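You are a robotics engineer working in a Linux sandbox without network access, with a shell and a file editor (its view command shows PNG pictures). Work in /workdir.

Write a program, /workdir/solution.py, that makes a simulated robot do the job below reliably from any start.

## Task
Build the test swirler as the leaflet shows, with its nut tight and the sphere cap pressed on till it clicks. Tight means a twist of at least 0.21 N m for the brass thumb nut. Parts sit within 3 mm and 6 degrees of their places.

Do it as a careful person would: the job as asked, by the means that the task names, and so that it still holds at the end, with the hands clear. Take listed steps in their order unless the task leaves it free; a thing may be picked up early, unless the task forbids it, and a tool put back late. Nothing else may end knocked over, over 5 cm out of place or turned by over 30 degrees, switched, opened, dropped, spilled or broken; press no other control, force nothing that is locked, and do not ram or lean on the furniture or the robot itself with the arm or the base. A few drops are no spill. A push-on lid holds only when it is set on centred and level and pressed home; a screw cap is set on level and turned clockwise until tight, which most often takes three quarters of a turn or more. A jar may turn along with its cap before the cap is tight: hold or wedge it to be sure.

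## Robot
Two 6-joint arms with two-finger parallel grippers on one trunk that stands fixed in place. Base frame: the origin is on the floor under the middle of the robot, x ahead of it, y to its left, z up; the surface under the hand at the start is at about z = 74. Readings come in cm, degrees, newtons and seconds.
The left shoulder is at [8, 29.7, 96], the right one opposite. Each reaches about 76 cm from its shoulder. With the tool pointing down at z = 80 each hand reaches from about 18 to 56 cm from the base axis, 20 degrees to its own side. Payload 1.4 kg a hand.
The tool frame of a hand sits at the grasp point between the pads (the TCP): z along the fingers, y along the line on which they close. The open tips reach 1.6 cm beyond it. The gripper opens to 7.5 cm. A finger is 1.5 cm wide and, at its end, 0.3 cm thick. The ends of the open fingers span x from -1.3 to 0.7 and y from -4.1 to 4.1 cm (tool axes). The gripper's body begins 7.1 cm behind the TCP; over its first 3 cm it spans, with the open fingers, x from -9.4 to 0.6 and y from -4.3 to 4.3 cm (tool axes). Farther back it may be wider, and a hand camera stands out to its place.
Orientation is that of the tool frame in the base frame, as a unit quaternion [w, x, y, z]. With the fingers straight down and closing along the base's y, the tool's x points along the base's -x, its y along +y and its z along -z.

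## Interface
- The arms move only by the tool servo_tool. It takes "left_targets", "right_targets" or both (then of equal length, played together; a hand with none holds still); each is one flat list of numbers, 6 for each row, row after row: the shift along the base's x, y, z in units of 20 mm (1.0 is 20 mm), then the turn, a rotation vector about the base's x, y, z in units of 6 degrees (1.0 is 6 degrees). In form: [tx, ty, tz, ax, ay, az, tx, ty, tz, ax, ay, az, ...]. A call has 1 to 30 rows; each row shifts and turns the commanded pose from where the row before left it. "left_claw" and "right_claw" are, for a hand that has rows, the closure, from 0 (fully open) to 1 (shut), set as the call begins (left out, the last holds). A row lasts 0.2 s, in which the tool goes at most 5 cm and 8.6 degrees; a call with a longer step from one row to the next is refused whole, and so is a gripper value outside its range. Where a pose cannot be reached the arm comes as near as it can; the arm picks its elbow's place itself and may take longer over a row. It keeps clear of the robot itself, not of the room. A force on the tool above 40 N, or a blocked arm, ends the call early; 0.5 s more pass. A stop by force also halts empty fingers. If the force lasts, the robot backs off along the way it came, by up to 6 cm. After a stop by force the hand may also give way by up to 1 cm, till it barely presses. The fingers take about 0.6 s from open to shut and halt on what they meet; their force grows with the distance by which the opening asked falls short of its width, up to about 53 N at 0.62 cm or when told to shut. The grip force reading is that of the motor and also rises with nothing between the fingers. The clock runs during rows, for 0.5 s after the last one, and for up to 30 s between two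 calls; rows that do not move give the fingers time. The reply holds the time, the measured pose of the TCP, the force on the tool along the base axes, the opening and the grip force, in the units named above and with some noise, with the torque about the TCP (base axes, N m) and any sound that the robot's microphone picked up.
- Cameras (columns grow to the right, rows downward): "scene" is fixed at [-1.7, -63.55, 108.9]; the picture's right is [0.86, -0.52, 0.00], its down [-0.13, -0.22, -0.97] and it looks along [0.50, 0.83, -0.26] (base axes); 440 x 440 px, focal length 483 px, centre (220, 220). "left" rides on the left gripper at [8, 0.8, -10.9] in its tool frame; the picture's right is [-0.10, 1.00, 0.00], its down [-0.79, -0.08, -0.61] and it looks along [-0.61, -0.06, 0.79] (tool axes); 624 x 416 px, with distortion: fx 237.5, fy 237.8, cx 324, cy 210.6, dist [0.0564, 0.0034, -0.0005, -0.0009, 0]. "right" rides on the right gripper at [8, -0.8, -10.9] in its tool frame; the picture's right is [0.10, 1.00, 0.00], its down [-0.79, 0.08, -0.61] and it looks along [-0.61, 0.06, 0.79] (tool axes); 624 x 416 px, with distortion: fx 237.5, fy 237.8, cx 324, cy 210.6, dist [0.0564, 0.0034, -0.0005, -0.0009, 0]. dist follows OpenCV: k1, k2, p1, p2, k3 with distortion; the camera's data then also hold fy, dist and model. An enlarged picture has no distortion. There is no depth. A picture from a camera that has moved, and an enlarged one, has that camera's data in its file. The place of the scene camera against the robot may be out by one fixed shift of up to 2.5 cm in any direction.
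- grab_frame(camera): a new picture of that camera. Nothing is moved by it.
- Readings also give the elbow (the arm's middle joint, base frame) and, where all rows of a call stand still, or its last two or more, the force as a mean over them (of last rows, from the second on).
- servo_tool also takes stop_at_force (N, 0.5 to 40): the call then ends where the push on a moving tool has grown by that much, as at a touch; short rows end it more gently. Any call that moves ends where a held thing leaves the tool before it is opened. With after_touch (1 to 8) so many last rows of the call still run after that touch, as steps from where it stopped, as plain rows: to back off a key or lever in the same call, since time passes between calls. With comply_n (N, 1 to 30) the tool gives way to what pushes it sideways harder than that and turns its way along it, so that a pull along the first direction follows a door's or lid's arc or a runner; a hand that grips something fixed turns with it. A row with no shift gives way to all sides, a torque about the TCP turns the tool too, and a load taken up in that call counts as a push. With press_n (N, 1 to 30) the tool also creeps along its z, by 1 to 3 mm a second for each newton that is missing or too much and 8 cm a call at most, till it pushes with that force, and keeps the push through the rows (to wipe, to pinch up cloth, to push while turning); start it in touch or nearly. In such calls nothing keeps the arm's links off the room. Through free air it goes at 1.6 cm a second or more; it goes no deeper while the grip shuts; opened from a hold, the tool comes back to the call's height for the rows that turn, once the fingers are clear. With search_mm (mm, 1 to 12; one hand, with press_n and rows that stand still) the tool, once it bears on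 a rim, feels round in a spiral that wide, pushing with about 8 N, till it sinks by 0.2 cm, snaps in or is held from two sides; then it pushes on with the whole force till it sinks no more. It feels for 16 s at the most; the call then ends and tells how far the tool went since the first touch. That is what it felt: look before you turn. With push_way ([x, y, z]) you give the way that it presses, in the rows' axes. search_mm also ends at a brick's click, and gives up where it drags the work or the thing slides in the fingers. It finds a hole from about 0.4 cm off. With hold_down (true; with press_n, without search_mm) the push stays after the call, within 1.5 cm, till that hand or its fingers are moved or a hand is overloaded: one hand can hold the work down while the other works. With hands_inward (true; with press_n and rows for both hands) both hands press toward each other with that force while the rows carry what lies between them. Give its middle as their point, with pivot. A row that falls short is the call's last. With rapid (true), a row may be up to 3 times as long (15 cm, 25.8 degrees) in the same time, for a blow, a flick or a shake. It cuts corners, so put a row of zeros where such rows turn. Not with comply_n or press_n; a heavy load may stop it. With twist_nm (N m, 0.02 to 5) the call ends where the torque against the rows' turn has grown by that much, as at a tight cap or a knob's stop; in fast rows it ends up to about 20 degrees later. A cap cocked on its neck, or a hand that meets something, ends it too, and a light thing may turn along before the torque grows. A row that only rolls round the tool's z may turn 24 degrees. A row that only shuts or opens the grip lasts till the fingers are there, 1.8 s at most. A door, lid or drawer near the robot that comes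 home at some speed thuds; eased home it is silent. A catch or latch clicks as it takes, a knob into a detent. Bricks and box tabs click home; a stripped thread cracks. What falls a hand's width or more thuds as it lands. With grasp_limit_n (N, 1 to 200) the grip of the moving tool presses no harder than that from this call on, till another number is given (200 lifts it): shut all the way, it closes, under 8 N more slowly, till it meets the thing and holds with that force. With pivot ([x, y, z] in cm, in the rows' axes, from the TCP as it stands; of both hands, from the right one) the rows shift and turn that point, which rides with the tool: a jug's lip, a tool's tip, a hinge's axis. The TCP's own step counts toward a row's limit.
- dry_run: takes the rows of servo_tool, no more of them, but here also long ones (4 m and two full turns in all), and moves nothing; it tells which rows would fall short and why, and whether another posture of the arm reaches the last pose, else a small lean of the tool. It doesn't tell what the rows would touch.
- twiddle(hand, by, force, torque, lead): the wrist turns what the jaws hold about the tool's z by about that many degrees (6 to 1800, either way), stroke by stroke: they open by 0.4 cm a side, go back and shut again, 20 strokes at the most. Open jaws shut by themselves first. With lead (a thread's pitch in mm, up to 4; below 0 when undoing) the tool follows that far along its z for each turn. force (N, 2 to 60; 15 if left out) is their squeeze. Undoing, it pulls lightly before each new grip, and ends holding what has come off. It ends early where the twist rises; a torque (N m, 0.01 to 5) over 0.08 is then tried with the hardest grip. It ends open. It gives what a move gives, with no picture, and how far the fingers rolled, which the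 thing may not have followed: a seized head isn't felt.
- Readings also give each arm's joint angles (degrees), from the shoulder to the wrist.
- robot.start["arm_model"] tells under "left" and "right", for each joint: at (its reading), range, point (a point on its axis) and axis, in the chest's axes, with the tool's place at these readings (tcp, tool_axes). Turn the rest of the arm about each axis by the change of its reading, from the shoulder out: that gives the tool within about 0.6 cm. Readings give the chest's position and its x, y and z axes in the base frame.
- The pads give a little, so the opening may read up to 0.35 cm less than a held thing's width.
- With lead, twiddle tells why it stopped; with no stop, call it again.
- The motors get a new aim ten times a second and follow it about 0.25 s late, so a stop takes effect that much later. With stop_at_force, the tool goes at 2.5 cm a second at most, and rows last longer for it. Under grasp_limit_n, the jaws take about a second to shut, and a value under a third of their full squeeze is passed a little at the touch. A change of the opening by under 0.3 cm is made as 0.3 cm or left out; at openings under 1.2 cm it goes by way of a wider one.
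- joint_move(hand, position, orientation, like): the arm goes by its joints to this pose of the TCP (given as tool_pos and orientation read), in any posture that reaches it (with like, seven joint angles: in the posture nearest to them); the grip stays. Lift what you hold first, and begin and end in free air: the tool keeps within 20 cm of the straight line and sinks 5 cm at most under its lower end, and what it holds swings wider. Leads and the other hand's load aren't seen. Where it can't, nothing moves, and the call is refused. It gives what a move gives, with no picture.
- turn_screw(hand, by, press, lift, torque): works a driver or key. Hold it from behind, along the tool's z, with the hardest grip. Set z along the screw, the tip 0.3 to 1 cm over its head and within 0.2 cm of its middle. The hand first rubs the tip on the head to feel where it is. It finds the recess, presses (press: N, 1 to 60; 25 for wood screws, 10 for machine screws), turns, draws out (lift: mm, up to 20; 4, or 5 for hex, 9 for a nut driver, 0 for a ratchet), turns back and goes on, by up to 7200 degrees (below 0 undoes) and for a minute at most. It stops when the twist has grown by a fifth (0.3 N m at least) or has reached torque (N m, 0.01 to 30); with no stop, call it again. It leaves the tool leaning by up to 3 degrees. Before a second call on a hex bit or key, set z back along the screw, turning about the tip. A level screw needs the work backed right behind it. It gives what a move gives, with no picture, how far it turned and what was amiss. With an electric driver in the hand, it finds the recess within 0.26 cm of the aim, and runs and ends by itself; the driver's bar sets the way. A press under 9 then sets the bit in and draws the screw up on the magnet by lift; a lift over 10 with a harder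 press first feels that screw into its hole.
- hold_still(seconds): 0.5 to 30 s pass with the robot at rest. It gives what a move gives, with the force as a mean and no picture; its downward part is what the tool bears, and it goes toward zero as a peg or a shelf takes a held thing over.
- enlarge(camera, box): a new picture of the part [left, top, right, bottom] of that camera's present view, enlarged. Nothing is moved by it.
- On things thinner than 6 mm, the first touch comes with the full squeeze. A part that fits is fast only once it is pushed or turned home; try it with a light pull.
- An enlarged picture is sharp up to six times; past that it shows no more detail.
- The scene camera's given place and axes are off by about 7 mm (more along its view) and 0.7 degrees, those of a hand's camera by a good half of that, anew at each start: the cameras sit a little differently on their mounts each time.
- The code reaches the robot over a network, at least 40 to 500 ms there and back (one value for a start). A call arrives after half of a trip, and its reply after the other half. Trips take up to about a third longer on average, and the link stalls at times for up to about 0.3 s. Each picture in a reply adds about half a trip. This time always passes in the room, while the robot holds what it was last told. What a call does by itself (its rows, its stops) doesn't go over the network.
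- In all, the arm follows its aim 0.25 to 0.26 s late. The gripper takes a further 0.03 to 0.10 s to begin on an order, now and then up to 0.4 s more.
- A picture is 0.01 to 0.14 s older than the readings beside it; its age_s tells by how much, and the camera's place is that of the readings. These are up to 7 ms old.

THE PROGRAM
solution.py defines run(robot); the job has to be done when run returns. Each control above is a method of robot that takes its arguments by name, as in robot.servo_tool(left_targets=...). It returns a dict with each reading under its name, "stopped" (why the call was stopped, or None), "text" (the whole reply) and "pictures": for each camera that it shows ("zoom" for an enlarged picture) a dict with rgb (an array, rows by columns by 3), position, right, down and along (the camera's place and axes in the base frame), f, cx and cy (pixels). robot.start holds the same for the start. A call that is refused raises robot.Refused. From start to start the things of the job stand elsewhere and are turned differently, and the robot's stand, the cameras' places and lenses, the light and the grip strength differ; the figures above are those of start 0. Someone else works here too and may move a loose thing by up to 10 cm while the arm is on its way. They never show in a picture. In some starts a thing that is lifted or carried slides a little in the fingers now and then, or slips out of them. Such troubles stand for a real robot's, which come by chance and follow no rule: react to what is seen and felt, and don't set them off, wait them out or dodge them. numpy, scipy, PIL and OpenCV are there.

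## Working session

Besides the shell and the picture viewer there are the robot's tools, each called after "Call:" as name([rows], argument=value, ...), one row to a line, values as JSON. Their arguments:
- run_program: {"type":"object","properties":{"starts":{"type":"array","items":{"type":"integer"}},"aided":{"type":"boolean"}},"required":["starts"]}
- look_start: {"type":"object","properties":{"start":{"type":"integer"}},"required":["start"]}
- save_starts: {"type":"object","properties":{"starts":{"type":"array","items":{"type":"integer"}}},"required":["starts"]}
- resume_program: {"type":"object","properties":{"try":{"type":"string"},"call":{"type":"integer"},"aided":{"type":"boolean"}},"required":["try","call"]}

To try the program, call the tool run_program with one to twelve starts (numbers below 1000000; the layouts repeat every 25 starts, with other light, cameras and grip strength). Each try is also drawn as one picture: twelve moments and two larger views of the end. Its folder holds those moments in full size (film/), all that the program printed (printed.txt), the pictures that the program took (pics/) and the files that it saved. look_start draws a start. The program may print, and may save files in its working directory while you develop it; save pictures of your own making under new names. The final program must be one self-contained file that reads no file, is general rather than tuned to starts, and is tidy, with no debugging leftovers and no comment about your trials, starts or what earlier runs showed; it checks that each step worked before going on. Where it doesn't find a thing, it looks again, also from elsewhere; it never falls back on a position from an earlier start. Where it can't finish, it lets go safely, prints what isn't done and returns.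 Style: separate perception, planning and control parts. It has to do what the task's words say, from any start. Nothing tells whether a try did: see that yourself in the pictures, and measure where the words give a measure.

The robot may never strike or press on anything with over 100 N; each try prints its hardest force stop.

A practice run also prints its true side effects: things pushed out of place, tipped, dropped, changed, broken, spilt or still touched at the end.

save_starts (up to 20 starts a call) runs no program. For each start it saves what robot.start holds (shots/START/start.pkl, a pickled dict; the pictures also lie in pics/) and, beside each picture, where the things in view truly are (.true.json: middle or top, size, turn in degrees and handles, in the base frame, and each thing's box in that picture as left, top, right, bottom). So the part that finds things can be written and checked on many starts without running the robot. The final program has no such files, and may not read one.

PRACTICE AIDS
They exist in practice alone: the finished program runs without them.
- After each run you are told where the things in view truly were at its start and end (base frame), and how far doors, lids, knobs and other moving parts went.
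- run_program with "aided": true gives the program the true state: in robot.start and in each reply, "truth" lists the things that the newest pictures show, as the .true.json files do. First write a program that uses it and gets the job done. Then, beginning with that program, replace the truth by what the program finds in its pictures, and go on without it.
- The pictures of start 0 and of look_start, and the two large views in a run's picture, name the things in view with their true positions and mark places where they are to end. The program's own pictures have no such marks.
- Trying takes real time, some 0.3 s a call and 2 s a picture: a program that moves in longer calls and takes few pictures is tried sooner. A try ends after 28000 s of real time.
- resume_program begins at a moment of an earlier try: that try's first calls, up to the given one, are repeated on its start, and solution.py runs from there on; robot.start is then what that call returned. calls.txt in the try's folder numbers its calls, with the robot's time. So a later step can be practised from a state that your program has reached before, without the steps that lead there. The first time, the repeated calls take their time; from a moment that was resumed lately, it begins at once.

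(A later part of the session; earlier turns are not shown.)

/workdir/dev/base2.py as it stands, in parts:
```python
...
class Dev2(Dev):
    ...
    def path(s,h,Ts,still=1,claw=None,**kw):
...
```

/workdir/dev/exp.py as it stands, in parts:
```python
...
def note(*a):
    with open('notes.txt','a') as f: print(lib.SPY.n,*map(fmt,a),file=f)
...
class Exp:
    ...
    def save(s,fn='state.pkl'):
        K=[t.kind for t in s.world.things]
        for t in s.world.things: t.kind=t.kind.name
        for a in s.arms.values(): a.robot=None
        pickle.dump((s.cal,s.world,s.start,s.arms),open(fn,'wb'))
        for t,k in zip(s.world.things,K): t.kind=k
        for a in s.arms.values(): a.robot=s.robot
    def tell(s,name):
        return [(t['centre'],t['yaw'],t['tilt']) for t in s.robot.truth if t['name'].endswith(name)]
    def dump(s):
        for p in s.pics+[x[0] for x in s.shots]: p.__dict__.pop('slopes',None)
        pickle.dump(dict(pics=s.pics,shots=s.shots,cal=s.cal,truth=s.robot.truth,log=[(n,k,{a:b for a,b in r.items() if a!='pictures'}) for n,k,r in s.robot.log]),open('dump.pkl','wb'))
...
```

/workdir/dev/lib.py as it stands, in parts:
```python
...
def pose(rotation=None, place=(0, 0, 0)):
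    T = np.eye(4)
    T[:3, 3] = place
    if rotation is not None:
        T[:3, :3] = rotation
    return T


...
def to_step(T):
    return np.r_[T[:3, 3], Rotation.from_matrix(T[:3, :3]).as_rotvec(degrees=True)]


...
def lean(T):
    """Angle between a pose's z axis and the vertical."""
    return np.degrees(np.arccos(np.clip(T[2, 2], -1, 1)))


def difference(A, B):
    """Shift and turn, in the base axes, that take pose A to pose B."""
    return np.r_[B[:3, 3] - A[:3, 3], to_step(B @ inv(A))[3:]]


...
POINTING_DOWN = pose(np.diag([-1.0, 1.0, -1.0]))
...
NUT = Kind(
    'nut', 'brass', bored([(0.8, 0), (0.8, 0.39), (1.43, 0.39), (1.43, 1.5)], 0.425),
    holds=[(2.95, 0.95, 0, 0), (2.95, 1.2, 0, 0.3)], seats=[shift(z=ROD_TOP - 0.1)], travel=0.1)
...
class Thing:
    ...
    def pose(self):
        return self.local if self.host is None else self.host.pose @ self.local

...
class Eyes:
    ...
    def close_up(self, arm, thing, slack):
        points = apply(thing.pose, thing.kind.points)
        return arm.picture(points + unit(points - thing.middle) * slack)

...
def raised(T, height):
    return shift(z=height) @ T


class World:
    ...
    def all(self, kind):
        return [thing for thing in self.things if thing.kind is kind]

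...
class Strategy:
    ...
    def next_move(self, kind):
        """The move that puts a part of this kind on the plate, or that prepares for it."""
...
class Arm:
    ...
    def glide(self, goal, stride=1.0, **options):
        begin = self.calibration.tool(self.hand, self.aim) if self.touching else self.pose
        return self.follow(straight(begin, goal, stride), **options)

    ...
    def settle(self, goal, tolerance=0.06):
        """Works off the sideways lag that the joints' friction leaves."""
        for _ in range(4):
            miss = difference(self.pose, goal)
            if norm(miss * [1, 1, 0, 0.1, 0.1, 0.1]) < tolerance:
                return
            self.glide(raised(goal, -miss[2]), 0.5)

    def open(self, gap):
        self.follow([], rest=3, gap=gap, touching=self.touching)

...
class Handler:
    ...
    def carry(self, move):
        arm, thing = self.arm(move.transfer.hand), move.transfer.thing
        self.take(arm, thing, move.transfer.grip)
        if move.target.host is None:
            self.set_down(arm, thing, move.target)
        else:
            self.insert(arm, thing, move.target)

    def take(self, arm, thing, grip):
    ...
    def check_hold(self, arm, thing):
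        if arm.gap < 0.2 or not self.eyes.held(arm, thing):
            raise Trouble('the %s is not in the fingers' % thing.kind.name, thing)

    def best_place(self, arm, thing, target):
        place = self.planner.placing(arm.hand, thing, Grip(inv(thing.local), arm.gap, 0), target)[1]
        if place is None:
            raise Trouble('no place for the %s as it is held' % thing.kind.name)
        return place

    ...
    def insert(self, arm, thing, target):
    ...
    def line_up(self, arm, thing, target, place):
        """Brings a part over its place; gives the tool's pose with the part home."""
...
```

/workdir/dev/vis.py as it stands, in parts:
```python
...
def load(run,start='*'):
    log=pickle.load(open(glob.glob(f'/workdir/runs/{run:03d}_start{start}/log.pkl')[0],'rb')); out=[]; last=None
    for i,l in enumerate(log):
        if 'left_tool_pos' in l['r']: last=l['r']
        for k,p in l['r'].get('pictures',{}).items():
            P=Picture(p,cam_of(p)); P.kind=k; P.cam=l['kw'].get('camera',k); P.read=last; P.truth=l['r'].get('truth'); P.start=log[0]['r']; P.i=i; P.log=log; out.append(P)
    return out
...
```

```bash
cd /workdir; cat src/k_plan.py src/l_strategy.py
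```

```text
# =============================================================================
# Planning: clearance, routes, and how to take a part from one place to another
# =============================================================================

def straight(A, B, stride=2.0):
    """Poses along the straight line from A to B, without A."""
    step = difference(A, B)
    count = int(np.ceil(max(norm(step[:3]) / stride, norm(step[3:]) / 7, 1e-6)))
    return [moved(A, step * k / count) for k in range(1, count + 1)]


def raised(T, height):
    return shift(z=height) @ T


class World:
    """The things on the table, as obstacles."""

    FAR = 3.0

    def __init__(self):
        self.things = []

    def all(self, kind):
        return [thing for thing in self.things if thing.kind is kind]

    def carried_by(self, host):
        """All that goes where the host goes."""
        direct = [thing for thing in self.things if thing.host is host]
        return direct + [other for thing in direct for other in self.carried_by(thing)]

    @contextmanager
    def supposing(self, thing, place):
        """Lets a thing be somewhere else for a while."""
        before = thing.host, thing.local
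        thing.put(place)
        try:
            yield
        finally:
            thing.host, thing.local = before

    def room_on_table(self, spots, without):
        """From each spot to the nearest thing's outline."""
        outlines = np.vstack([apply(thing.pose, thing.kind.points)[:, :2] for thing in self.things
                              if thing.host is None and thing not in without])
        return cKDTree(outlines).query(spots)[0]

    def distance(self, points, without=()):
        """From each point to the nearest thing, up to FAR."""
        flat = points.reshape(-1, 3)
        low, high = flat.min(0), flat.max(0)
        nearest = np.full(len(flat), self.FAR)
        for thing in self.things:
            if thing in without:
                continue
            middle, reach = thing.middle, thing.kind.reach + self.FAR
            if norm(np.clip(middle, low, high) - middle) < reach:
                near = np.flatnonzero(((flat - middle) ** 2).sum(1) < reach ** 2)
                found = thing.kind.shape.distance(apply(inv(thing.pose), flat[near]))
                nearest[near] = np.minimum(nearest[near], found)
        return nearest.reshape(points.shape[:-1])

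    def clearance(self, tools, points, margins=0.0, without=()):
        """For each tool pose: the room between its points and the things, and the table."""
        tools = np.asarray(tools)
        spread = points @ tools[:, :3, :3].transpose(0, 2, 1) + tools[:, None, :3, 3]
        return ((self.distance(spread, without) - margins).min(1),
                (spread[..., 2] - TABLE - margins).min(1))


Transfer = namedtuple('Transfer', 'cost hand thing grip')
Target = namedtuple('Target', 'host places travel spinning', defaults=[True])  # in the host's frame


def places_of(target, kind):
    """All poses in which a part of this kind fills the target, in its host's frame."""
    symmetries = kind.symmetries if target.spinning else [np.eye(4)]
    return np.array([place @ S for place in target.places for S in symmetries])


def frame_of(target):
    return np.eye(4) if target.host is None else target.host.pose


class Planner:
    JOINT_ROOM = 3.0
    ROOM = 1.5  # kept round the hand on its way
    APPROACH = 3.5  # the hand comes straight down from this high
    HOVER = 1.5  # a part is lined up this high over the mouth of its seat
    OPENING, LETTING_GO = 1.4, 0.8  # the gap beyond a part's width

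    def __init__(self, world, calibration):
        self.world, self.calibration = world, calibration
        self.random = np.random.default_rng(0)

    def joint_room(self, hand, tools):
        return self.calibration.chains[hand].margin(self.calibration.joints(hand, tools))

    def posture_costs(self, hand, tools, rise):
        """How awkward each tool pose is; infinite if it, or the way up from it, is out of reach."""
        room = np.minimum(self.joint_room(hand, tools), self.joint_room(hand, raised(tools, rise)))
        roll = np.nan_to_num(self.calibration.joints(hand, tools)[:, 5])
        cost = (np.degrees(np.arccos(np.clip(-tools[:, 2, 2], -1, 1))) / 50 + 3 * abs(tools[:, 2, 1])
                + np.maximum(15 - room, 0) / 12 + abs(roll) / 300)
        return np.where(room > self.JOINT_ROOM, cost, np.inf)

    def best_pose(self, hand, tools, rise, gap, without):
        """The cost and index of the best of some tool poses, to be left straight upward."""
        costs, best = self.posture_costs(hand, tools, rise), (np.inf, None)
        heights = np.linspace(0, rise, 2 + int(rise / 3))
        for i in np.argsort(costs):
            if costs[i] >= best[0]:
                break
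            things, table = self.world.clearance([raised(tools[i], h) for h in heights],
                                                 hand_points(gap), HAND_MARGINS, without)
            if min(things.min(), table.min()) > 0.08:
                best = min(best, (costs[i] + 1.5 * max(0, 1 - things.min()) ** 2, i), key=lambda b: b[0])
        return best

    def placing(self, hand, thing, grip, target):
        """The cost of the best place in the target for a part held so, and that place."""
        places = places_of(target, thing.kind)
        cost, i = self.best_pose(hand, frame_of(target) @ places @ grip.pose, target.travel + self.HOVER,
                                 grip.width + self.LETTING_GO, [thing] + self.world.carried_by(thing))
        return cost, None if i is None else places[i]

    def transfer(self, things, target, hands=HANDS):
        """The best way to take one of the things into the target in one grip; None if there is none."""
        kind, options = things[0].kind, []
        places = frame_of(target) @ places_of(target, kind)
        grips, symmetries = kind.grips, kind.symmetries
        if not target.spinning:
            grips = [grip._replace(pose=S @ grip.pose) for grip in grips for S in symmetries]
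            symmetries = np.eye(4)[None]
        for hand, grip in itertools.product(hands, grips):
            fixed = grip.cost + 0.5 * hands.index(hand)
            placing = self.posture_costs(hand, places @ grip.pose, target.travel + self.HOVER).min()
            for thing in things:
                tools = thing.pose @ symmetries @ grip.pose
                least = fixed + placing + self.posture_costs(hand, tools, self.APPROACH).min()
                options.append((least, fixed, hand, thing, grip, tools))
        best, placings = Transfer(np.inf, None, None, None), {}
        for least, fixed, hand, thing, grip, tools in sorted(options, key=lambda option: option[0]):
            if least >= best.cost:
                break
            key = hand, id(grip)
            if key not in placings:
                placings[key] = self.placing(hand, thing, grip, target)[0]
            if fixed + placings[key] < best.cost:
                cost, i = self.best_pose(hand, tools, self.APPROACH, grip.width + self.OPENING,
                                         [thing] + self.world.carried_by(thing))
                if fixed + placings[key] + cost < best.cost:
                    best = Transfer(fixed + placings[key] + cost, hand, thing,
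                                    grip._replace(pose=symmetries[i] @ grip.pose))
        return None if best.hand is None else best

    def peering(self, hand, hover, kind):
        """A pose near hover from which the camera sees past the part in the hand."""
        ahead = unit(hover[:3, 0] * [1, 1, 0])
        for angle in (180, 135, -135, 90, -90, 0) if kind is SHROUD else ():
            aside = shift(*(turn(z=angle)[:3, :3] @ ahead * 7)) @ hover
            if self.joint_room(hand, aside) > 1:
                return aside
        return max((raised(hover, -drop) for drop in (0, 1.5)), key=lambda T: min(self.joint_room(hand, T), 1))

    def sweep(self, hand, A, B):
        """Poses on the way from A to B with all joints turning evenly, without A."""
        chain = self.calibration.chains[hand]
        q0, q1 = chain.joints(A), chain.joints(B)
        fine = [chain.forward(q) for q in np.linspace(q0, q1, 5)]
        steps = np.array([difference(a, b) for a, b in zip(fine, fine[1:])])
        count = int(np.ceil(4 * max(norm(steps[:, :3], axis=1).max() / 2.5,
                                    norm(steps[:, 3:], axis=1).max() / 7, 1e-6)))
        return [chain.forward(q) for q in np.linspace(q0, q1, count + 1)[1:-1]] + [B]

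    def lifted(self, hand, T, height):
        """T brought up to a height, and drawn in toward the arm's base as far as that needs."""
        T = raised(T, max(height - T[2, 3], 0))
        inward = np.r_[unit(self.calibration.chains[hand].base - T[:2, 3]), 0]
        for back in range(0, 16):
            drawn = shift(*(back * inward)) @ T
            if self.joint_room(hand, drawn) > 1:
                return drawn
        return None

    def corners(self, hand, start, goal):
        """Ways to try between two poses: first ever higher arches, then detours."""
        low = max(start[2, 3], goal[2, 3])
        for height in low + np.array([0, 2, 4, 7, 10, 13, 16]):
            yield [start, self.lifted(hand, start, height), self.lifted(hand, goal, height), goal]
        for _ in range(40):
            height = low + self.random.uniform(0, 14)
            detour = moved(between(start, goal, self.random.uniform()),
                           self.random.normal(size=6) * [8, 8, 0, 8, 8, 30])
            yield [start, *(self.lifted(hand, T, height) for T in (start, detour, goal)), goal]

    def route(self, hand, start, goal, points, margins, without=()):
        """Rows for a free way between two poses, slow where it is tight; None if there is none."""
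        def room(tools):
            return np.minimum(*self.world.clearance(tools, points, margins, without))

        ends, best, least = room([start, goal]), None, 1.0
        for corners in self.corners(hand, start, goal):
            if any(T is None for T in corners):
                continue
            tools = [T for A, B in zip(corners, corners[1:]) if norm(difference(A, B)) > 1e-3
                     for T in self.sweep(hand, A, B)] or [goal]
            fine = np.array([T for A, B in zip([start] + tools, tools) for T in (between(A, B, 0.5), B)])
            away = np.stack([norm(fine[:, :3, 3] - T[:3, 3], axis=1) for T in (start, goal)], 1)
            wanted = np.minimum((ends - 0.15 + 0.15 * np.maximum(away - 5, 0)).min(1), self.ROOM)
            found = room(fine)
            shortfall = (wanted - found).max()
            if shortfall < least and found.min() > min(ends.min() - 0.15, 0.3):
                tight = minimum_filter1d(found, 5) < 0.9 * self.ROOM
                best, least = list(fine[tight | (np.arange(len(fine)) % 2 == 1)]), shortfall
                if shortfall <= 0:
                    break
        return best


def aimed(eye, target, facing):
    """A tool pose whose camera, at eye, sees the target clear of the fingers."""
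    z = unit(np.subtract(target, eye))
    y = unit(np.cross(z, turn(z=facing)[:3, :3] @ [-1, 0, 0]))
    return pose(np.stack([np.cross(y, z), y, z], 1), eye) @ turn(y=16) @ shift(-8, 0, 10.9)


# =============================================================================
# Planning: which move comes next
# =============================================================================

Move = namedtuple('Move', 'transfer target')


class Strategy:
    EASY = 2.2  # a transfer that costs more is worth a move that prepares it

    def __init__(self, world, planner):
        self.world, self.planner = world, planner

    @property
    def plate(self):
        return self.world.all(PLATE)[0]

    def loose(self, kind):
        return [thing for thing in self.world.all(kind) if thing.host is not self.plate]

    def vacant(self, host, places, kind):
        filled = [apply(thing.local, kind.middle) for thing in self.world.all(kind) if thing.host is host]
        return [place for place in places
                if all(norm(apply(place, kind.middle) - middle) > 1.2 for middle in filled)]

    def seats(self, kind):
        return Target(self.plate, self.vacant(self.plate, kind.seats, kind), kind.travel)

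    def next_move(self, kind):
        """The move that puts a part of this kind on the plate, or that prepares for it."""
        things, seats = self.loose(kind), self.seats(kind)
        direct = self.planner.transfer(things, seats)
        if direct is None or direct.cost > self.EASY:
            to_beat = np.inf if direct is None else direct.cost - 0.7
            helping = self.help_vanes(things, to_beat) if kind is VANE else self.relay(things[0], seats, to_beat)
            if helping:
                return helping
        return direct and Move(direct, seats)

    def relay(self, thing, seats, to_beat):
        """Takes a part to a spot on the table from which its seat is easier to reach."""
        best, least = None, np.inf
        for spot in self.free_spots(thing)[:12]:
            for place in [shift(*spot, TABLE) @ rest for rest in thing.kind.rests]:
                with self.world.supposing(thing, place):
                    onward = self.planner.transfer([thing], seats)
                if onward and onward.cost < min(to_beat, least):
                    target = Target(None, [place], 0)
                    there = self.planner.transfer([thing], target)
                    if there and there.cost + onward.cost < least:
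                        best, least = Move(there, target), there.cost + onward.cost
        return best

    def free_spots(self, thing):
        """Places on the table with room for a thing and the hand round it, the handiest first."""
        grid = np.array(list(itertools.product(np.arange(30, 48, 2.0), np.arange(-14, 30, 2.0))))
        room = self.world.room_on_table(grid, [thing]) - thing.kind.radius
        reach = np.max([norm(grid - chain.base, axis=1) for chain in self.planner.calibration.chains.values()], 0)
        cost = np.maximum(reach - 42, 0) / 5 + np.maximum(5 - room, 0)
        spots = []
        for i in np.argsort(cost):
            if room[i] > 1.5 and all(norm(grid[i] - spot) > 3 for spot in spots):
                spots.append(grid[i])
        return spots

    def plain_cost(self, vane):
        """The cost of taking a vane upright by its faces."""
        grip = VANE.grips[0]
        return self.planner.best_pose('left', vane.pose @ VANE.symmetries @ grip.pose, Planner.APPROACH,
                                      grip.width + Planner.OPENING, [vane])[0]

    def help_vanes(self, vanes, to_beat):
        """Turns the plate if a vane is handy, else takes a vane to a handier slot of the rack."""
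        handiest = min(vanes, key=self.plain_cost)
        if self.plain_cost(handiest) < 1.2:
            return self.turn_plate(handiest, to_beat)
        rack, options = self.world.all(RACK)[0], []
        for slot in self.vacant(rack, [slot @ SUNK for slot in RACK_SLOTS], VANE):
            with self.world.supposing(handiest, rack.pose @ slot):
                options.append((self.plain_cost(handiest), slot))
        handy = [slot for cost, slot in options if cost < min(1.2, min(c for c, _ in options) + 0.2)]
        target = Target(rack, handy, SLOT_DEPTH)
        transfer = self.planner.transfer(vanes, target) if handy else None
        return transfer and Move(transfer, target)

    def turn_plate(self, vane, to_beat):
        """Turns the plate so that most of its vacant slots are easy to reach."""
        plate, grip = self.plate, VANE.grips[0]
        vacant, options = self.seats(VANE).places, []
        for angle in range(-180, 180, 20):
            place = plate.pose @ turn(z=angle)
            with self.world.supposing(plate, place):
                costs = [self.planner.placing('left', vane, grip, Target(plate, [seat], SLOT_DEPTH))[0]
                         for seat in vacant]
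            if min(costs) + self.plain_cost(vane) < min(to_beat, self.EASY):
                options.append((np.minimum(costs, 3).sum() + abs(angle) / 400, place))
        for _, place in sorted(options, key=lambda option: option[0]):
            target = Target(None, [place], 0, spinning=False)
            transfer = self.planner.transfer([plate], target)
            if transfer:
                return Move(transfer, target)
        return None
```

```bash
cd /workdir; cat src/m_control.py src/n_job.py dev/exp.py dev/vis.py dev/mont.py dev/peek.py dev/build.sh
```

```text
# =============================================================================
# Control: one arm, moved in true poses
# =============================================================================

class Trouble(Exception):
    """A move didn't work; lost is the thing that isn't where it was believed to be, if any."""

    def __init__(self, what, lost=None):
        super().__init__(what)
        self.lost = lost


def pose_read(readings, hand):
    w, x, y, z = readings[hand + '_orientation']
    return pose(Rotation.from_quat([x, y, z, w]).as_matrix(), readings[hand + '_tool_pos'])


def camera_read(data):
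    u, _, v = np.linalg.svd(np.stack([data['right'], data['down'], data['along']], 1))
    return pose(u @ v, data['position'])


class Arm:
    ROW_UNITS = np.array([2, 2, 2, 6, 6, 6])

    def __init__(self, robot, hand, calibration):
        self.robot, self.hand, self.calibration = robot, hand, calibration
        self.reply = robot.start
        self.read = self.aim = pose_read(self.reply, hand)
        self.lift = 0.0  # N, upward: what the command is set to exert
        self.touching = False  # whether the tool may be held off its aim by what it touches

    @property
    def pose(self):
        """The tool's true pose."""
        return self.calibration.tool(self.hand, self.read)

    @property
    def gap(self):
        return self.reply[self.hand + '_finger_gap']

    def joint_room(self, tools):
        return self.calibration.chains[self.hand].margin(self.calibration.joints(self.hand, np.array(tools)))

    def call(self, name, **arguments):
        self.reply = getattr(self.robot, name)(**arguments)
        self.read = self.aim = pose_read(self.reply, self.hand)
        return self.reply

    def follow(self, tools, rest=2, gap=None, lift=None, touching=False, **options):
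        """Runs through the poses, a row each, and tells whether it got to the end."""
        chain = self.calibration.chains[self.hand]
        only_friction = norm(difference(self.aim, self.read)[:3]) < 0.3
        if tools and (self.joint_room(tools) < -2).any():
            raise Trouble('a pose is out of reach of the %s arm' % self.hand)
        reads = [between(self.aim, self.read, 0 if self.touching else 0.6 if only_friction else 1)]
        reads += [self.calibration.reading(self.hand, T) for T in tools]
        lifts = np.linspace(self.lift, self.lift if lift is None else lift, len(reads))
        commands = [chain.straining(T, force * UP) for T, force in zip(reads, lifts)]
        rows = [difference(A, B) / self.ROW_UNITS for A, B in zip(commands, commands[1:])]
        rows += [np.zeros(6)] * rest
        if gap is not None:
            options[self.hand + '_claw'] = float(np.clip(1 - gap / FULL_GAP, 0, 1))
        for first in range(0, len(rows), 30):
            options[self.hand + '_targets'] = np.ravel(rows[first:first + 30]).tolist()
            if self.call('servo_tool', **options)['stopped']:
                note('STOP', self.reply['stopped'])
                self.lift, self.touching = 0.0, False
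                return False
        self.aim, self.lift, self.touching = reads[-1], lifts[-1], touching
        return True

    def glide(self, goal, stride=1.0, **options):
        begin = self.calibration.tool(self.hand, self.aim) if self.touching else self.pose
        return self.follow(straight(begin, goal, stride), **options)

    def strain(self, lift):
        """Stays in place and takes up an upward force; a negative one presses down."""
        here = self.calibration.tool(self.hand, self.aim) if self.touching else self.pose
        return self.follow([here] * (2 + int(abs(lift - self.lift) / 3)), lift=lift, touching=self.touching)

    def settle(self, goal, tolerance=0.06):
        """Works off the sideways lag that the joints' friction leaves."""
        for _ in range(4):
            miss = difference(self.pose, goal)
            if norm(miss * [1, 1, 0, 0.1, 0.1, 0.1]) < tolerance:
                return
            self.glide(raised(goal, -miss[2]), 0.5)

    def open(self, gap):
        self.follow([], rest=3, gap=gap, touching=self.touching)

    def shut(self):
        self.follow([], rest=6, gap=0)

    def picture(self, points=None):
        """A picture from this hand's camera: whole, or enlarged round some points."""
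        if points is None:
            data = self.robot.grab_frame(camera=self.hand)['pictures'][self.hand]
        else:
            whole = Picture(self.robot.start['pictures'][self.hand],
                            self.calibration.camera(self.hand, self.read))
            data = self.robot.enlarge(camera=self.hand, box=whole.frame_round(points))['pictures']['zoom']
        self.read = camera_read(data) @ inv(self.calibration.mounts[self.hand])
        return Picture(data, self.calibration.camera(self.hand, self.read))


# =============================================================================
# Control: taking parts and putting them down
# =============================================================================

class Handler:
    def __init__(self, arms, world, planner, eyes):
        self.arms, self.world, self.planner, self.eyes = arms, world, planner, eyes

    def outline(self, arm):
        """Points of the hand and its load in the tool's frame, their margins, and the load."""
        load = self.world.carried_by(arm)
        points = np.vstack([hand_points(arm.gap)]
                           + [apply(inv(arm.pose) @ thing.pose, thing.kind.points) for thing in load])
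        return points, np.r_[HAND_MARGINS, np.zeros(len(points) - len(HAND_MARGINS))], load

    def travel(self, arm, goal):
        way = self.planner.route(arm.hand, arm.pose, goal, *self.outline(arm))
        if way is None:
            raise Trouble('no free way for the %s arm' % arm.hand)
        if not arm.follow(way):
            raise Trouble('the %s arm was stopped on its way' % arm.hand)

    def park(self, arm):
        home = shift(25, self.planner.calibration.chains[arm.hand].base[1], 98) @ POINTING_DOWN
        if norm(difference(arm.pose, home)[:3]) > 3:
            self.travel(arm, home)

    def arm(self, hand):
        """An arm to work with; the other one gets out of its way."""
        self.park(self.arms[HANDS[1 - HANDS.index(hand)]])
        return self.arms[hand]

    def carry(self, move):
        arm, thing = self.arm(move.transfer.hand), move.transfer.thing
        self.take(arm, thing, move.transfer.grip)
        if move.target.host is None:
            self.set_down(arm, thing, move.target)
        else:
            self.insert(arm, thing, move.target)

    def take(self, arm, thing, grip):
        arm.open(grip.width + Planner.OPENING)
        self.travel(arm, raised(thing.pose @ grip.pose, Planner.APPROACH))
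        seen = self.eyes.locate(arm, thing)
        if seen is None:
            raise Trouble('the %s is not where it was' % thing.kind.name, thing.host or thing)
        goal = seen @ grip.pose
        arm.glide(raised(goal, Planner.APPROACH - 0.8))
        if not arm.glide(raised(goal, 0.5), 0.5, stop_at_force=12):
            arm.glide(raised(arm.pose, Planner.APPROACH))
            raise Trouble('the fingers met something', thing.host or thing)
        arm.glide(goal, 0.4)
        arm.settle(goal, 0.12)
        before = arm.pose
        arm.shut()
        note('shut', thing.kind.name, arm.gap, grip.width, difference(goal, before)[:3], difference(goal, arm.pose))
        if abs(arm.gap + 0.12 - grip.width) > 0.3:
            arm.open(grip.width + Planner.OPENING)
            arm.glide(raised(arm.pose, Planner.APPROACH))
            raise Trouble('the fingers missed the %s' % thing.kind.name, thing.host or thing)
        self.hold(arm, thing, seen)
        weight = sum(part.kind.weight for part in self.world.carried_by(arm))
        if weight > 3:
            arm.strain(weight)
        arm.glide(raised(before, Planner.APPROACH if weight < 3 else 2), 0.7)
        note('lifted', difference(before, arm.pose), arm.reply[arm.hand + '_ft_force'])

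    @staticmethod
    def hold(arm, thing, seen):
        """The closing fingers have centred the thing between them."""
        thing.put(seen, arm)
        thing.local = shift(y=-apply(thing.local, thing.kind.middle)[1]) @ thing.local

    def check_hold(self, arm, thing):
        if arm.gap < 0.2 or not self.eyes.held(arm, thing):
            raise Trouble('the %s is not in the fingers' % thing.kind.name, thing)

    def best_place(self, arm, thing, target):
        place = self.planner.placing(arm.hand, thing, Grip(inv(thing.local), arm.gap, 0), target)[1]
        if place is None:
            raise Trouble('no place for the %s as it is held' % thing.kind.name)
        return place

    def set_down(self, arm, thing, target):
        place = self.best_place(arm, thing, target)
        self.travel(arm, raised(place @ inv(thing.local), 2))
        self.check_hold(arm, thing)
        goal = place @ inv(thing.local)
        arm.glide(raised(goal, 1.0), 0.5)
        arm.glide(raised(goal, -0.3), 0.3, touching=True)
        if arm.lift:
            arm.strain(0)
        note('down', difference(goal, arm.pose), arm.reply[arm.hand + '_ft_force'])
        self.release(arm, thing, place, None)

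    def insert(self, arm, thing, target):
        self.check_hold(arm, thing)
        for attempt in range(4):
            place = self.best_place(arm, thing, target)
            goal = self.line_up(arm, thing, target, place)
            if self.lower(arm, thing, goal, target.travel):
                break
            arm.glide(raised(goal, target.travel + Planner.HOVER))
        else:
            raise Trouble('the %s does not go in' % thing.kind.name)
        if thing.kind is NUT and target.host.kind is PLATE: return
        if thing.kind is CAP and target.host.kind is PLATE: return
        self.release(arm, thing, target.host.pose @ place, target.host)
        note('seated', self.eyes.seated(arm, thing))

    def line_up(self, arm, thing, target, place):
        """Brings a part over its place; gives the tool's pose with the part home."""
        hover = raised(target.host.pose @ place @ inv(thing.local), target.travel + Planner.HOVER + 1.5)
        self.travel(arm, self.planner.peering(arm.hand, hover, thing.kind))
        picture = self.eyes.close_up(arm, target.host, 1)
        host = self.eyes.standing(arm, target.host, picture)
        if host is None:
            raise Trouble('the %s is not where it was' % target.host.kind.name, target.host)
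        self.check_hold(arm, thing)
        return host @ place @ inv(thing.local)

    def lower(self, arm, thing, goal, travel):
        """Lowers a part into the mouth of its seat and on; False if it is held up."""
        arm.glide(raised(goal, travel + 1.3))
        arm.glide(raised(goal, travel + 0.45), 0.4)
        arm.settle(raised(goal, travel + 0.45))
        note('mouth', difference(raised(goal, travel + 0.45), arm.pose))
        inside = raised(goal, max(travel - 1.5, -0.3))
        arm.glide(inside, 0.25, stop_at_force=12, touching=True)
        note('in', difference(inside, arm.pose), arm.reply[arm.hand + '_ft_force'])
        if difference(inside, arm.pose)[2] > 0.75:
            return False
        if travel > 1.2:
            arm.glide(raised(goal, -0.3), 0.5, stop_at_force=12, touching=True)
            note('home', difference(goal, arm.pose), arm.reply[arm.hand + '_ft_force'])
        return difference(goal, arm.pose)[2] < 0.45

    def release(self, arm, thing, place, host):
        arm.open(arm.gap + Planner.LETTING_GO + 0.2)
        thing.put(place, host)
        arm.glide(raised(arm.pose, Planner.APPROACH))


from lib import *
import lib, pickle
np.set_printoptions(precision=2,suppress=True,linewidth=170)
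NAMES={'plate':PLATE,'hub':HUB,'vane':VANE,'shroud':SHROUD,'plug':PLUG,'collar':COLLAR,'nut':NUT,'cap':CAP}
def truth_pose(t):
    k=NAMES[t['name'].split()[-1]]
    return k, shift(*t['centre'])@turn(z=t['yaw'])@turn(y=-t['tilt'])@shift(z=-k.height/2)
LOG=[]
def fmt(x): return '['+' '.join('%.2f'%v for v in np.ravel(x))+']' if isinstance(x,np.ndarray) else '%.2f'%x if isinstance(x,float) else str(x)
def note(*a):
    with open('notes.txt','a') as f: print(lib.SPY.n,*map(fmt,a),file=f)
lib.note=note
def shown(picture,f,name,*a):
    import vis,os
    note('  fit',name,f.support,f.count,*a)
    os.makedirs('fits',exist_ok=True)
    im=vis.draw(picture,f.shape,f.pose,f.covers,scale=1,gain=1.3); cv2.putText(im,'%d %s %.2f'%(lib.SPY.n,name,f.support),(4,400),0,.6,(255,255,0),2)
    cv2.imwrite('fits/%04d_%s.jpg'%(lib.SPY.n,name.split()[-1]),im[...,::-1])
lib.shown=shown
def ours(ts): return [t for t in ts if t['name'] in ('brass thumb nut', 'clamp collar', 'neck plug', 'sphere cap', 'swirler back plate', 'swirler hub', 'swirler shroud', 'swirler vane')]
class Spy:
    def __init__(s,robot): s.r=robot; s.start=robot.start; s.Refused=robot.Refused; s.log=[]; s.truth=robot.start.get('truth'); s.n=0
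    def __getattr__(s,name):
        def f(**kw):
            r=getattr(s.r,name)(**kw); s.n+=1; s.truth=r.get('truth',s.truth); s.log.append((name,kw,r)); return r
        return f
class Exp:
    def __init__(s,robot,state=None):
        s.robot=robot=Spy(robot); st=robot.start
        if state: 
            s.cal,s.world,s.start,s.arms=pickle.load(open(state,'rb'))
            for a in s.arms.values(): a.robot=robot
            K={k.name:k for k in (*NAMES.values(),RACK)}
            for t in s.world.things: t.kind=K[t.kind]
            robot.start=s.start
        else:
            chains={h:Chain(st['arm_model'][h],np.array(st['chest position'])) for h in HANDS}
            s.cal=Calibration(chains,{h:inv(pose_read(st,h))@camera_read(st['pictures'][h]) for h in HANDS})
            s.arms={h:Arm(robot,h,s.cal) for h in HANDS}; s.world=World(); s.start=st
        s.plan=Planner(s.world,s.cal); s.pics=[]; s.shots=[]; s.eyes=Eyes(s.world,s.cal); s.H=Handler(s.arms,s.world,s.plan,s.eyes); s.S=Strategy(s.world,s.plan); lib.SPY=robot
    def save(s,fn='state.pkl'):
        K=[t.kind for t in s.world.things]
        for t in s.world.things: t.kind=t.kind.name
        for a in s.arms.values(): a.robot=None
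        pickle.dump((s.cal,s.world,s.start,s.arms),open(fn,'wb'))
        for t,k in zip(s.world.things,K): t.kind=k
        for a in s.arms.values(): a.robot=s.robot
    def tell(s,name):
        return [(t['centre'],t['yaw'],t['tilt']) for t in s.robot.truth if t['name'].endswith(name)]
    def dump(s):
        for p in s.pics+[x[0] for x in s.shots]: p.__dict__.pop('slopes',None)
        pickle.dump(dict(pics=s.pics,shots=s.shots,cal=s.cal,truth=s.robot.truth,log=[(n,k,{a:b for a,b in r.items() if a!='pictures'}) for n,k,r in s.robot.log]),open('dump.pkl','wb'))
    def go(s,h,T): s.H.travel(s.arms[h],T); return True
    def covers(s,h,thing):
        a=s.arms[h]
        return Group([(hand_shape(a.gap),a.pose)]+[(t.kind.shape,t.pose) for t in s.world.things if t is not thing and norm(t.middle-thing.middle)<t.kind.reach+thing.kind.reach+5])
    def shot(s,h,thing,slack):
        P=apply(thing.pose,thing.kind.points); P=P+unit(P-thing.middle)*slack
        return s.arms[h].picture(P)
    def fingers(s,h):
        a=s.arms[h]
        for gap,d in ((5.5,[.5]*3+[.7]*3),(2.8,[.1]*3+[.5]*3)):
            a.open(gap); p=a.picture(apply(a.pose,[[0,y,z] for y in(-4.5,4.5) for z in (3,-3)])); p.camera=s.cal.mount(h)
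            f=Fit(p,finger_edges(a.gap),np.eye(4),d); print(h,'fingers',round(f.support,2),s.cal.learn_fingers(h,inv(p.camera)@f.pose,f.information),round(s.cal.surprise),end='; ')
    def sight(s,h,rough=False,first=False):
        plate=s.world.all(PLATE)[0]; p=s.shot(h,plate,4 if rough else 1); cov=s.covers(h,plate)
        f=max((Fit(p,PLATE.shape,plate.pose@turn(z=a),[2,2,1,2.5,2.5,4] if rough else [.5,.5,.5,1,1,1.5],cov) for a in ((-15,-5,5,15) if rough else (0,))),key=lambda f:f.support)
        if f.support<.55:
            print('weak %.2f'%f.support,end='; '); return s.sight(h,True,first) if not rough else False
        if first: s.cal.put_plate(f.pose)
        ok=s.cal.learn_plate(h,s.arms[h].read,inv(p.camera)@f.pose,f.information); plate.put(s.cal.plate())
        print('%.2f/%d%s'%(f.support,s.cal.surprise,'' if ok else 'X'),end=' '); return ok
    def park(s,h): s.go(h,shift(25,30 if h=='left' else -30,98)@POINTING_DOWN)
    def whole(s,h):
        p=s.arms[h].picture(); p.hand=h; p.read=s.arms[h].read; p.gap=s.arms[h].gap; p.truth=s.robot.truth; s.pics.append(p)
    def calibrate(s):
        k,T=truth_pose([t for t in s.robot.truth if 'back plate' in t['name']][0]); plate=Thing(k,T); s.world.things.append(plate); first=True
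        s.park('right'); rng=np.random.default_rng(0)
        for h,side in (('left',1),('right',-1)):
            s.fingers(h); s.arms[h].open(7.5); base=s.cal.chains[h].base; views=[]
            for _ in range(3000):
                eye=np.r_[rng.uniform(22,50),rng.uniform(-25,25),rng.uniform(100,112)]
                T=aimed(eye,plate.pose[:3,3],heading(plate.pose[:2,3]-base)+rng.uniform(-100,100))
                pts=apply(T,hand_points(7.5))
                if s.plan.joint_room(h,T)>8 and pts[:,2].min()>90 and pts[:,0].max()<60 and abs(pts[:,1]).max()<36 and norm(eye-plate.middle)<42: views.append(T)
                if len(views)>=60: break
            q=s.cal.joints(h,np.array(views)); q=q/[1,1,1,1,1,3]; pick=[int(np.argmin(norm(q-q.mean(0),axis=1)))]
            while len(pick)<7: pick.append(int(np.argmax(norm(q[:,None]-q[pick],axis=2).min(1))))
            pick=pick[:1]+sorted(pick[1:],key=lambda i:q[i,5])
            for n,i in enumerate(pick):
                s.go(h,views[i]); 
                if s.sight(h,n<3,first): first=False
                s.whole(h)
            for eye,tg in (((24,26,110),(36,34,74)),((36,26,110),(58,36,74)),((24,14,108),(36,4,74))):
                T=aimed(np.array(eye)*[1,side,1],np.array(tg)*[1,side,1],0)
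                if s.plan.joint_room(h,T)>3: s.go(h,T); s.whole(h)
                else: print('unreach',eye)
            s.park(h); print()
        for t in ours(s.robot.truth):
            k,T=truth_pose(t)
            if k is PLATE: corr=plate.pose@turn(z=40*round((t['yaw']-heading(plate.pose[:3,0]))/40))@inv(T); print('frame',to_step(corr@T)[[0,1,5]],to_step(T)[[0,1,5]])
        s.corr=corr
    def seed(s,truth):
        for t in ours(truth):
            k,T=truth_pose(t)
            if k is not PLATE: s.world.things.append(Thing(k,s.corr@T))
        v=s.world.all(VANE); R=v[0].pose.copy(); R[:3,3]=np.mean([t.pose[:3,3] for t in v],0); R[2,3]=74
        rack=Thing(RACK,R@shift(.378,.844)); s.world.things.append(rack)
        for t,S in zip(v,RACK_SLOTS): t.put(rack.pose@S@SUNK,rack)
import glob, pickle
from lib import *
from base import quatR
from mont import mont
np.set_printoptions(precision=3,suppress=True,linewidth=170)
def cam_of(d):
    u,_,v=np.linalg.svd(np.stack([d['right'],d['down'],d['along']],1)); return pose(u@v,d['position'])
def load(run,start='*'):
    log=pickle.load(open(glob.glob(f'/workdir/runs/{run:03d}_start{start}/log.pkl')[0],'rb')); out=[]; last=None
    for i,l in enumerate(log):
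        if 'left_tool_pos' in l['r']: last=l['r']
        for k,p in l['r'].get('pictures',{}).items():
            P=Picture(p,cam_of(p)); P.kind=k; P.cam=l['kw'].get('camera',k); P.read=last; P.truth=l['r'].get('truth'); P.start=log[0]['r']; P.i=i; P.log=log; out.append(P)
    return out
def draw(pic,shape,T,covers=None,scale=1.5,gain=1.5,im=None,col=(0,255,0)):
    if im is None: im=cv2.resize(np.clip(pic.rgb*gain,0,255).astype(np.uint8),None,fx=scale,fy=scale,interpolation=cv2.INTER_CUBIC)
    eye=pic.camera[:3,3]; s=placed(T,shape.edges(apply(inv(T),eye),6/pic.scale(T[:3,3])))
    if covers is not None: s=s[~covers.hides(eye,s[:,:3])]
    for u,v in pic.pixels(s[:,:3]):
        if abs(u)<5000 and abs(v)<5000: cv2.circle(im,(int((u+.5)*scale*16-8),int((v+.5)*scale*16-8)),10,col,-1,cv2.LINE_AA,4)
    return im
def mkplate(rc=4.7,ang=30,L=3.66,W=.56,c=.1,H=1.4,top=13.55,rimc=.04,rodc=.1,R=7.0):
    body=Turned([(0,0),(R,0),(R,H-rimc),(R-rimc,H),(.4,H),(.4,top-rodc),(.4-rodc,top),(0,top)],unmarked=(4,))
    return Drilled(body,Slots([turn(z=40*k)@shift(rc,0,H)@turn(z=ang) for k in range(9)],L,W,c))
def score(pic,shape,T,covers=None,width=.8):
    f=Fit.__new__(Fit); f.shape=shape; f.guess=T; f.step=np.zeros(6); f.covers=covers; f.picture=pic
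    px,n,_=f._samples(); o=np.arange(-3,3.01,.25); s,e=pic.edges_across(px,n,o)
    return (s*np.exp(-.5*(e/width)**2)).max(1).mean()
def refine(make,g,steps,items,rounds=3,doubt=(.05,.05,.05,.3,.3,.3)):
    """items: list of [pics, pose, covers]"""
    for r in range(rounds):
        sh=make(**g)
        for it in items: it[1]=Fit(it[0][0],sh,it[1],it[3] if len(it)>3 else doubt,it[2]).pose
        for k,d in steps.items():
            ks=np.arange(-3,4); sc=[]
            for j in ks:
                sh=make(**{**g,k:g[k]+j*d}); sc.append(np.mean([score(p,sh,it[1],it[2]) for it in items for p in it[0]]))
            sc=np.array(sc); i=int(np.argmax(sc)); o=0
            if 0<i<6: o=.5*(sc[i-1]-sc[i+1])/(sc[i-1]-2*sc[i]+sc[i+1])
            g[k]=round(float(g[k]+(ks[i]+o)*d),3)
        print(g,round(sc.max(),3),flush=True)
    return g
import sys
from PIL import Image, ImageDraw
def mont(files,cols=2,scale=1.0,out='/tmp/a.png',label=True):
    ims=[Image.open(f).convert('RGB') if isinstance(f,str) else Image.fromarray(f) for f in files]
    ims=[i.resize((int(i.width*scale),int(i.height*scale)),Image.LANCZOS) for i in ims]
    w=max(i.width for i in ims); h=max(i.height for i in ims)
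    rows=(len(ims)+cols-1)//cols
    m=Image.new('RGB',(w*min(cols,len(ims)),h*rows))
    for k,i in enumerate(ims):
        if label and isinstance(files[k],str): ImageDraw.Draw(i).text((3,3),files[k].split('/')[-1],fill=(255,255,0))
        m.paste(i,(w*(k%cols),h*(k//cols)))
    m.save(out)
if __name__=='__main__':
    mont(sys.argv[3:],int(sys.argv[1]),float(sys.argv[2]))
import sys,glob,pickle,json; sys.path.insert(0,'/workdir/dev')
from exp import *
from PIL import Image
from mont import mont
def pics(run):
    d=glob.glob('/workdir/runs/%03d_*'%run)[0]
    calls=[int(l.split()[0]) for l in open(d+'/calls.txt') if l.split()[-1] in('enlarge','grab_frame')]
    fs=[f for f in sorted(glob.glob(d+'/pics/*.png'),key=lambda f:int(f.split('/')[-1].split('_')[0])) if not f.split('/')[-1].startswith('000')]
    return dict(zip(calls[-len(fs):],fs))
if __name__=='__main__':
    P=pics(int(sys.argv[1])); g=float(sys.argv[4])
    mont([np.clip(255*(np.array(Image.open(P[int(n)]).convert('RGB'))/255)**(1/g),0,255).astype(np.uint8) for n in sys.argv[5:]],int(sys.argv[2]),float(sys.argv[3]))
#!/bin/bash
cd /workdir; cat src/[a-z]_*.py > dev/lib.py
```

```bash
cd /workdir; ls runs/012_start8 runs/012_start8/film; tail -25 runs/012_start8/notes.txt; tail -5 runs/012_start8/calls.txt; cat /tmp/lay.py; python3 /tmp/lay.py 8
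```

```text
runs/012_start8:
calls.txt
dump.pkl
film
film.png
fits
notes.txt
pics
printed.txt
s117.pkl
s141.pkl
s185.pkl
s19.pkl
s207.pkl
s230.pkl
s252.pkl
s267.pkl
s289.pkl
s39.pkl
s57.pkl
s78.pkl
s95.pkl
solution.py

runs/012_start8/film:
00_0s.png
01_37s.png
02_65s.png
03_106s.png
04_135s.png
05_191s.png
06_237s.png
07_334s.png
08_412s.png
09_573s.png
10_673s.png
11_765s.png
249 home [0.13 -0.10 0.30 -0.45 -0.57 -0.02] [-0.5, 0.3, -0.6]
252   fit back plate 0.72 522 [-0.04 -0.11 -0.02 0.08 -0.01 0.00]
252   fit neck plug 0.79 389 [0.03 0.01 -0.01 0.16 0.06 -0.00]
252 seated [0.03 0.01 -0.01 0.16 0.06 -0.00]
252 planned 1.58
252 == collar right 0.80 w 2.20 tilt 0.00 to None
256   fit collar 0.79 338 [-0.05 -0.27 -0.26 0.07 0.02 0.00]
260 shut collar 2.07 2.20 [-0.03 -0.02 0.11] [0.05 -0.00 0.09 -0.11 -0.02 0.11]
261 lifted [-0.18 -0.06 2.76 -0.27 0.43 0.01] [0.6, 0.9, 0.0]
263   fit held collar 0.69 411 [-0.02 0.10 0.08 0.07 -0.15 -0.00]
265 down [-0.09 -0.01 -0.23 -0.27 0.03 -0.22] [-0.2, 0.1, 0.7]
267 planned 0.06
267 == collar left 0.60 w 2.20 tilt 0.00 to back plate
271   fit collar 0.73 318 [0.06 -0.02 0.20 -0.31 -0.02 0.00]
276 shut collar 2.07 2.20 [-0.01 0.05 0.05] [0.04 0.03 0.02 0.10 -0.04 -0.03]
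277 lifted [-0.08 0.20 2.78 0.43 0.43 -0.01] [0.7, -0.5, -0.8]
278   fit held collar 0.67 387 [-0.05 -0.06 0.03 0.17 -0.24 0.00]
280   fit back plate 0.67 1108 [0.02 0.07 -0.05 -0.13 0.03 0.00]
281   fit held collar 0.65 390 [-0.00 -0.00 0.00 0.04 0.05 0.00]
284 mouth [0.04 0.03 0.12 -0.20 -0.10 -0.06]
285 in [0.14 -0.08 0.51 -0.45 -0.72 -0.06] [-0.8, 0.4, 0.2]
286 home [0.12 -0.07 0.08 -0.33 -0.48 -0.15] [-0.2, -0.4, -1.3]
289   fit back plate 0.72 798 [-0.02 -0.08 -0.06 -0.14 0.08 -0.00]
289   fit collar 0.74 175 [-0.03 -0.00 0.04 -0.08 -0.20 0.00]
289 seated [-0.03 -0.00 0.04 -0.08 -0.20 0.00]
427 759.4 s servo_tool
428 761.6 s servo_tool
429 763.0 s servo_tool
430 764.8 s servo_tool
431 764.8 s enlarge
import json,glob,pickle,sys
import numpy as np
for s in map(int,sys.argv[1:]):
    th={}
    for c in ('scene','left','right'):
        for t in json.load(open(f'shots/{s}/pics/000_{c}.true.json'))['things']:
            th[(t['name'],tuple(t['centre']))]=t
    st=pickle.load(open(f'shots/{s}/start.pkl','rb'))
    print('start',s,'L',st['left_tool_pos'],'R',st['right_tool_pos'],'chest',st['chest position'],'scene',np.round(st['pictures']['scene']['position'],1))
    v=[t for t in th.values() if t['name']=='swirler vane']
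    if v: print('   vanes',len(v),np.mean([t['centre'] for t in v],0).round(1),v[0]['size'],set(t['yaw'] for t in v),v[0]['foot_top_z'])
    print('   '+'; '.join(f"{t['name'].split()[-1]} {t['centre']} {t['size']} y{t['yaw']:.0f} t{t['tilt']}" for t in sorted(th.values(),key=lambda t:t['name']) if t['name']!='swirler vane'))
start 8 L [31.02, 24.23, 95.94] R [27.13, -2.42, 96.01] chest [-0.01, -0.01, 95.99] scene [  9.3 -91.2 150.6]
   vanes 9 [52.1 27.5 76.5] [3.6, 0.5, 4.2] {-95.0} [74.4, 78.6]
   nut [31.1, 7.1, 74.7] [3.0, 3.0, 1.5] y-154 t0; collar [53.3, -9.5, 74.4] [2.2, 2.2, 0.8] y34 t0; plug [32.6, 17.8, 75.1] [5.2, 5.2, 2.3] y135 t0; cap [37.2, 2.4, 75.0] [2.0, 2.0, 3.2] y76 t87; plate [49.9, 7.2, 80.8] [14.0, 14.0, 13.6] y87 t0; hub [37.9, 31.3, 76.7] [4.4, 4.4, 5.4] y37 t0; shroud [39.3, -15.8, 76.0] [13.7, 13.7, 4.0] y36 t0
```

View /workdir/start0/pics/000_scene.png

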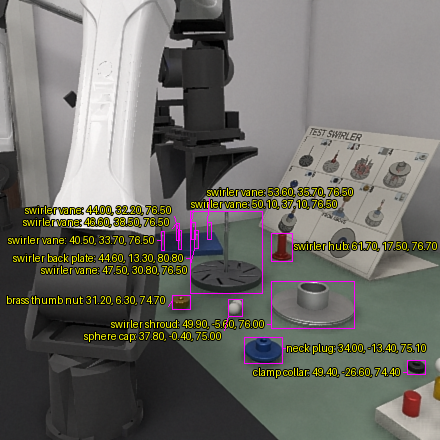

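```bash
cd /workdir; ./dev/build.sh; python3 - <<'E'
import pickle,numpy as np
st=pickle.load(open('shots/8/start.pkl','rb'))
print(st['arm_model']['left']['range'])
E
cat > solution.py <<'E'
import sys; sys.path.insert(0,'/workdir/dev')
from exp import *
import traceback,time
def do(e,m):
    tr=m.transfer
    note('==',tr.thing.kind.name,tr.hand,tr.cost,'w',tr.grip.width,'tilt',lean(tr.thing.pose@tr.grip.pose@POINTING_DOWN),'to',m.target.host and m.target.host.kind.name)
    e.H.carry(m)
def run(robot):
    e=Exp(robot,'/workdir/runs/012_start8/s289.pkl')
    try:
        nut=e.world.all(NUT)[0]
        NUT.grips=[g for g in NUT.grips if g.pose[2,2]<-.999]
        m=e.S.next_move(NUT); tr=m.transfer
        note('==',tr.hand,tr.cost,m.target.host)
        arm=e.H.arm(tr.hand); e.H.take(arm,nut,tr.grip)
        e.H.check_hold(arm,nut); note('local',to_step(nut.local))
        place=e.H.best_place(arm,nut,m.target)
        goal=e.H.line_up(arm,nut,m.target,place)
        arm.glide(raised(goal,1.4)); arm.glide(raised(goal,.55),.4); arm.settle(raised(goal,.55))
        e.goal=goal; np.save('goal.npy',goal)
        e.save('s%d.pkl'%e.robot.n)
        e.eyes.close_up(arm,nut,1.5); note(e.tell('nut'))
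        for dz in (0,-.4,-.8,-1.4):
            arm.glide(raised(goal,dz),.2,touching=True)
            e.eyes.close_up(arm,nut,1.5)
            note(dz,difference(goal,arm.pose),arm.reply[arm.hand+'_ft_force'],[t for t in e.robot.truth if t['name']=='brass thumb nut'])
            e.save('s%d.pkl'%e.robot.n)
    except Exception: traceback.print_exc()
    e.dump()
E
```

```text
[[-148.0, 173.0], [-88.0, 118.0], [0.0, 0.0], [2.0, 175.0], [-88.0, 88.0], [2.0, 178.0], [-118.0, 118.0]]
```

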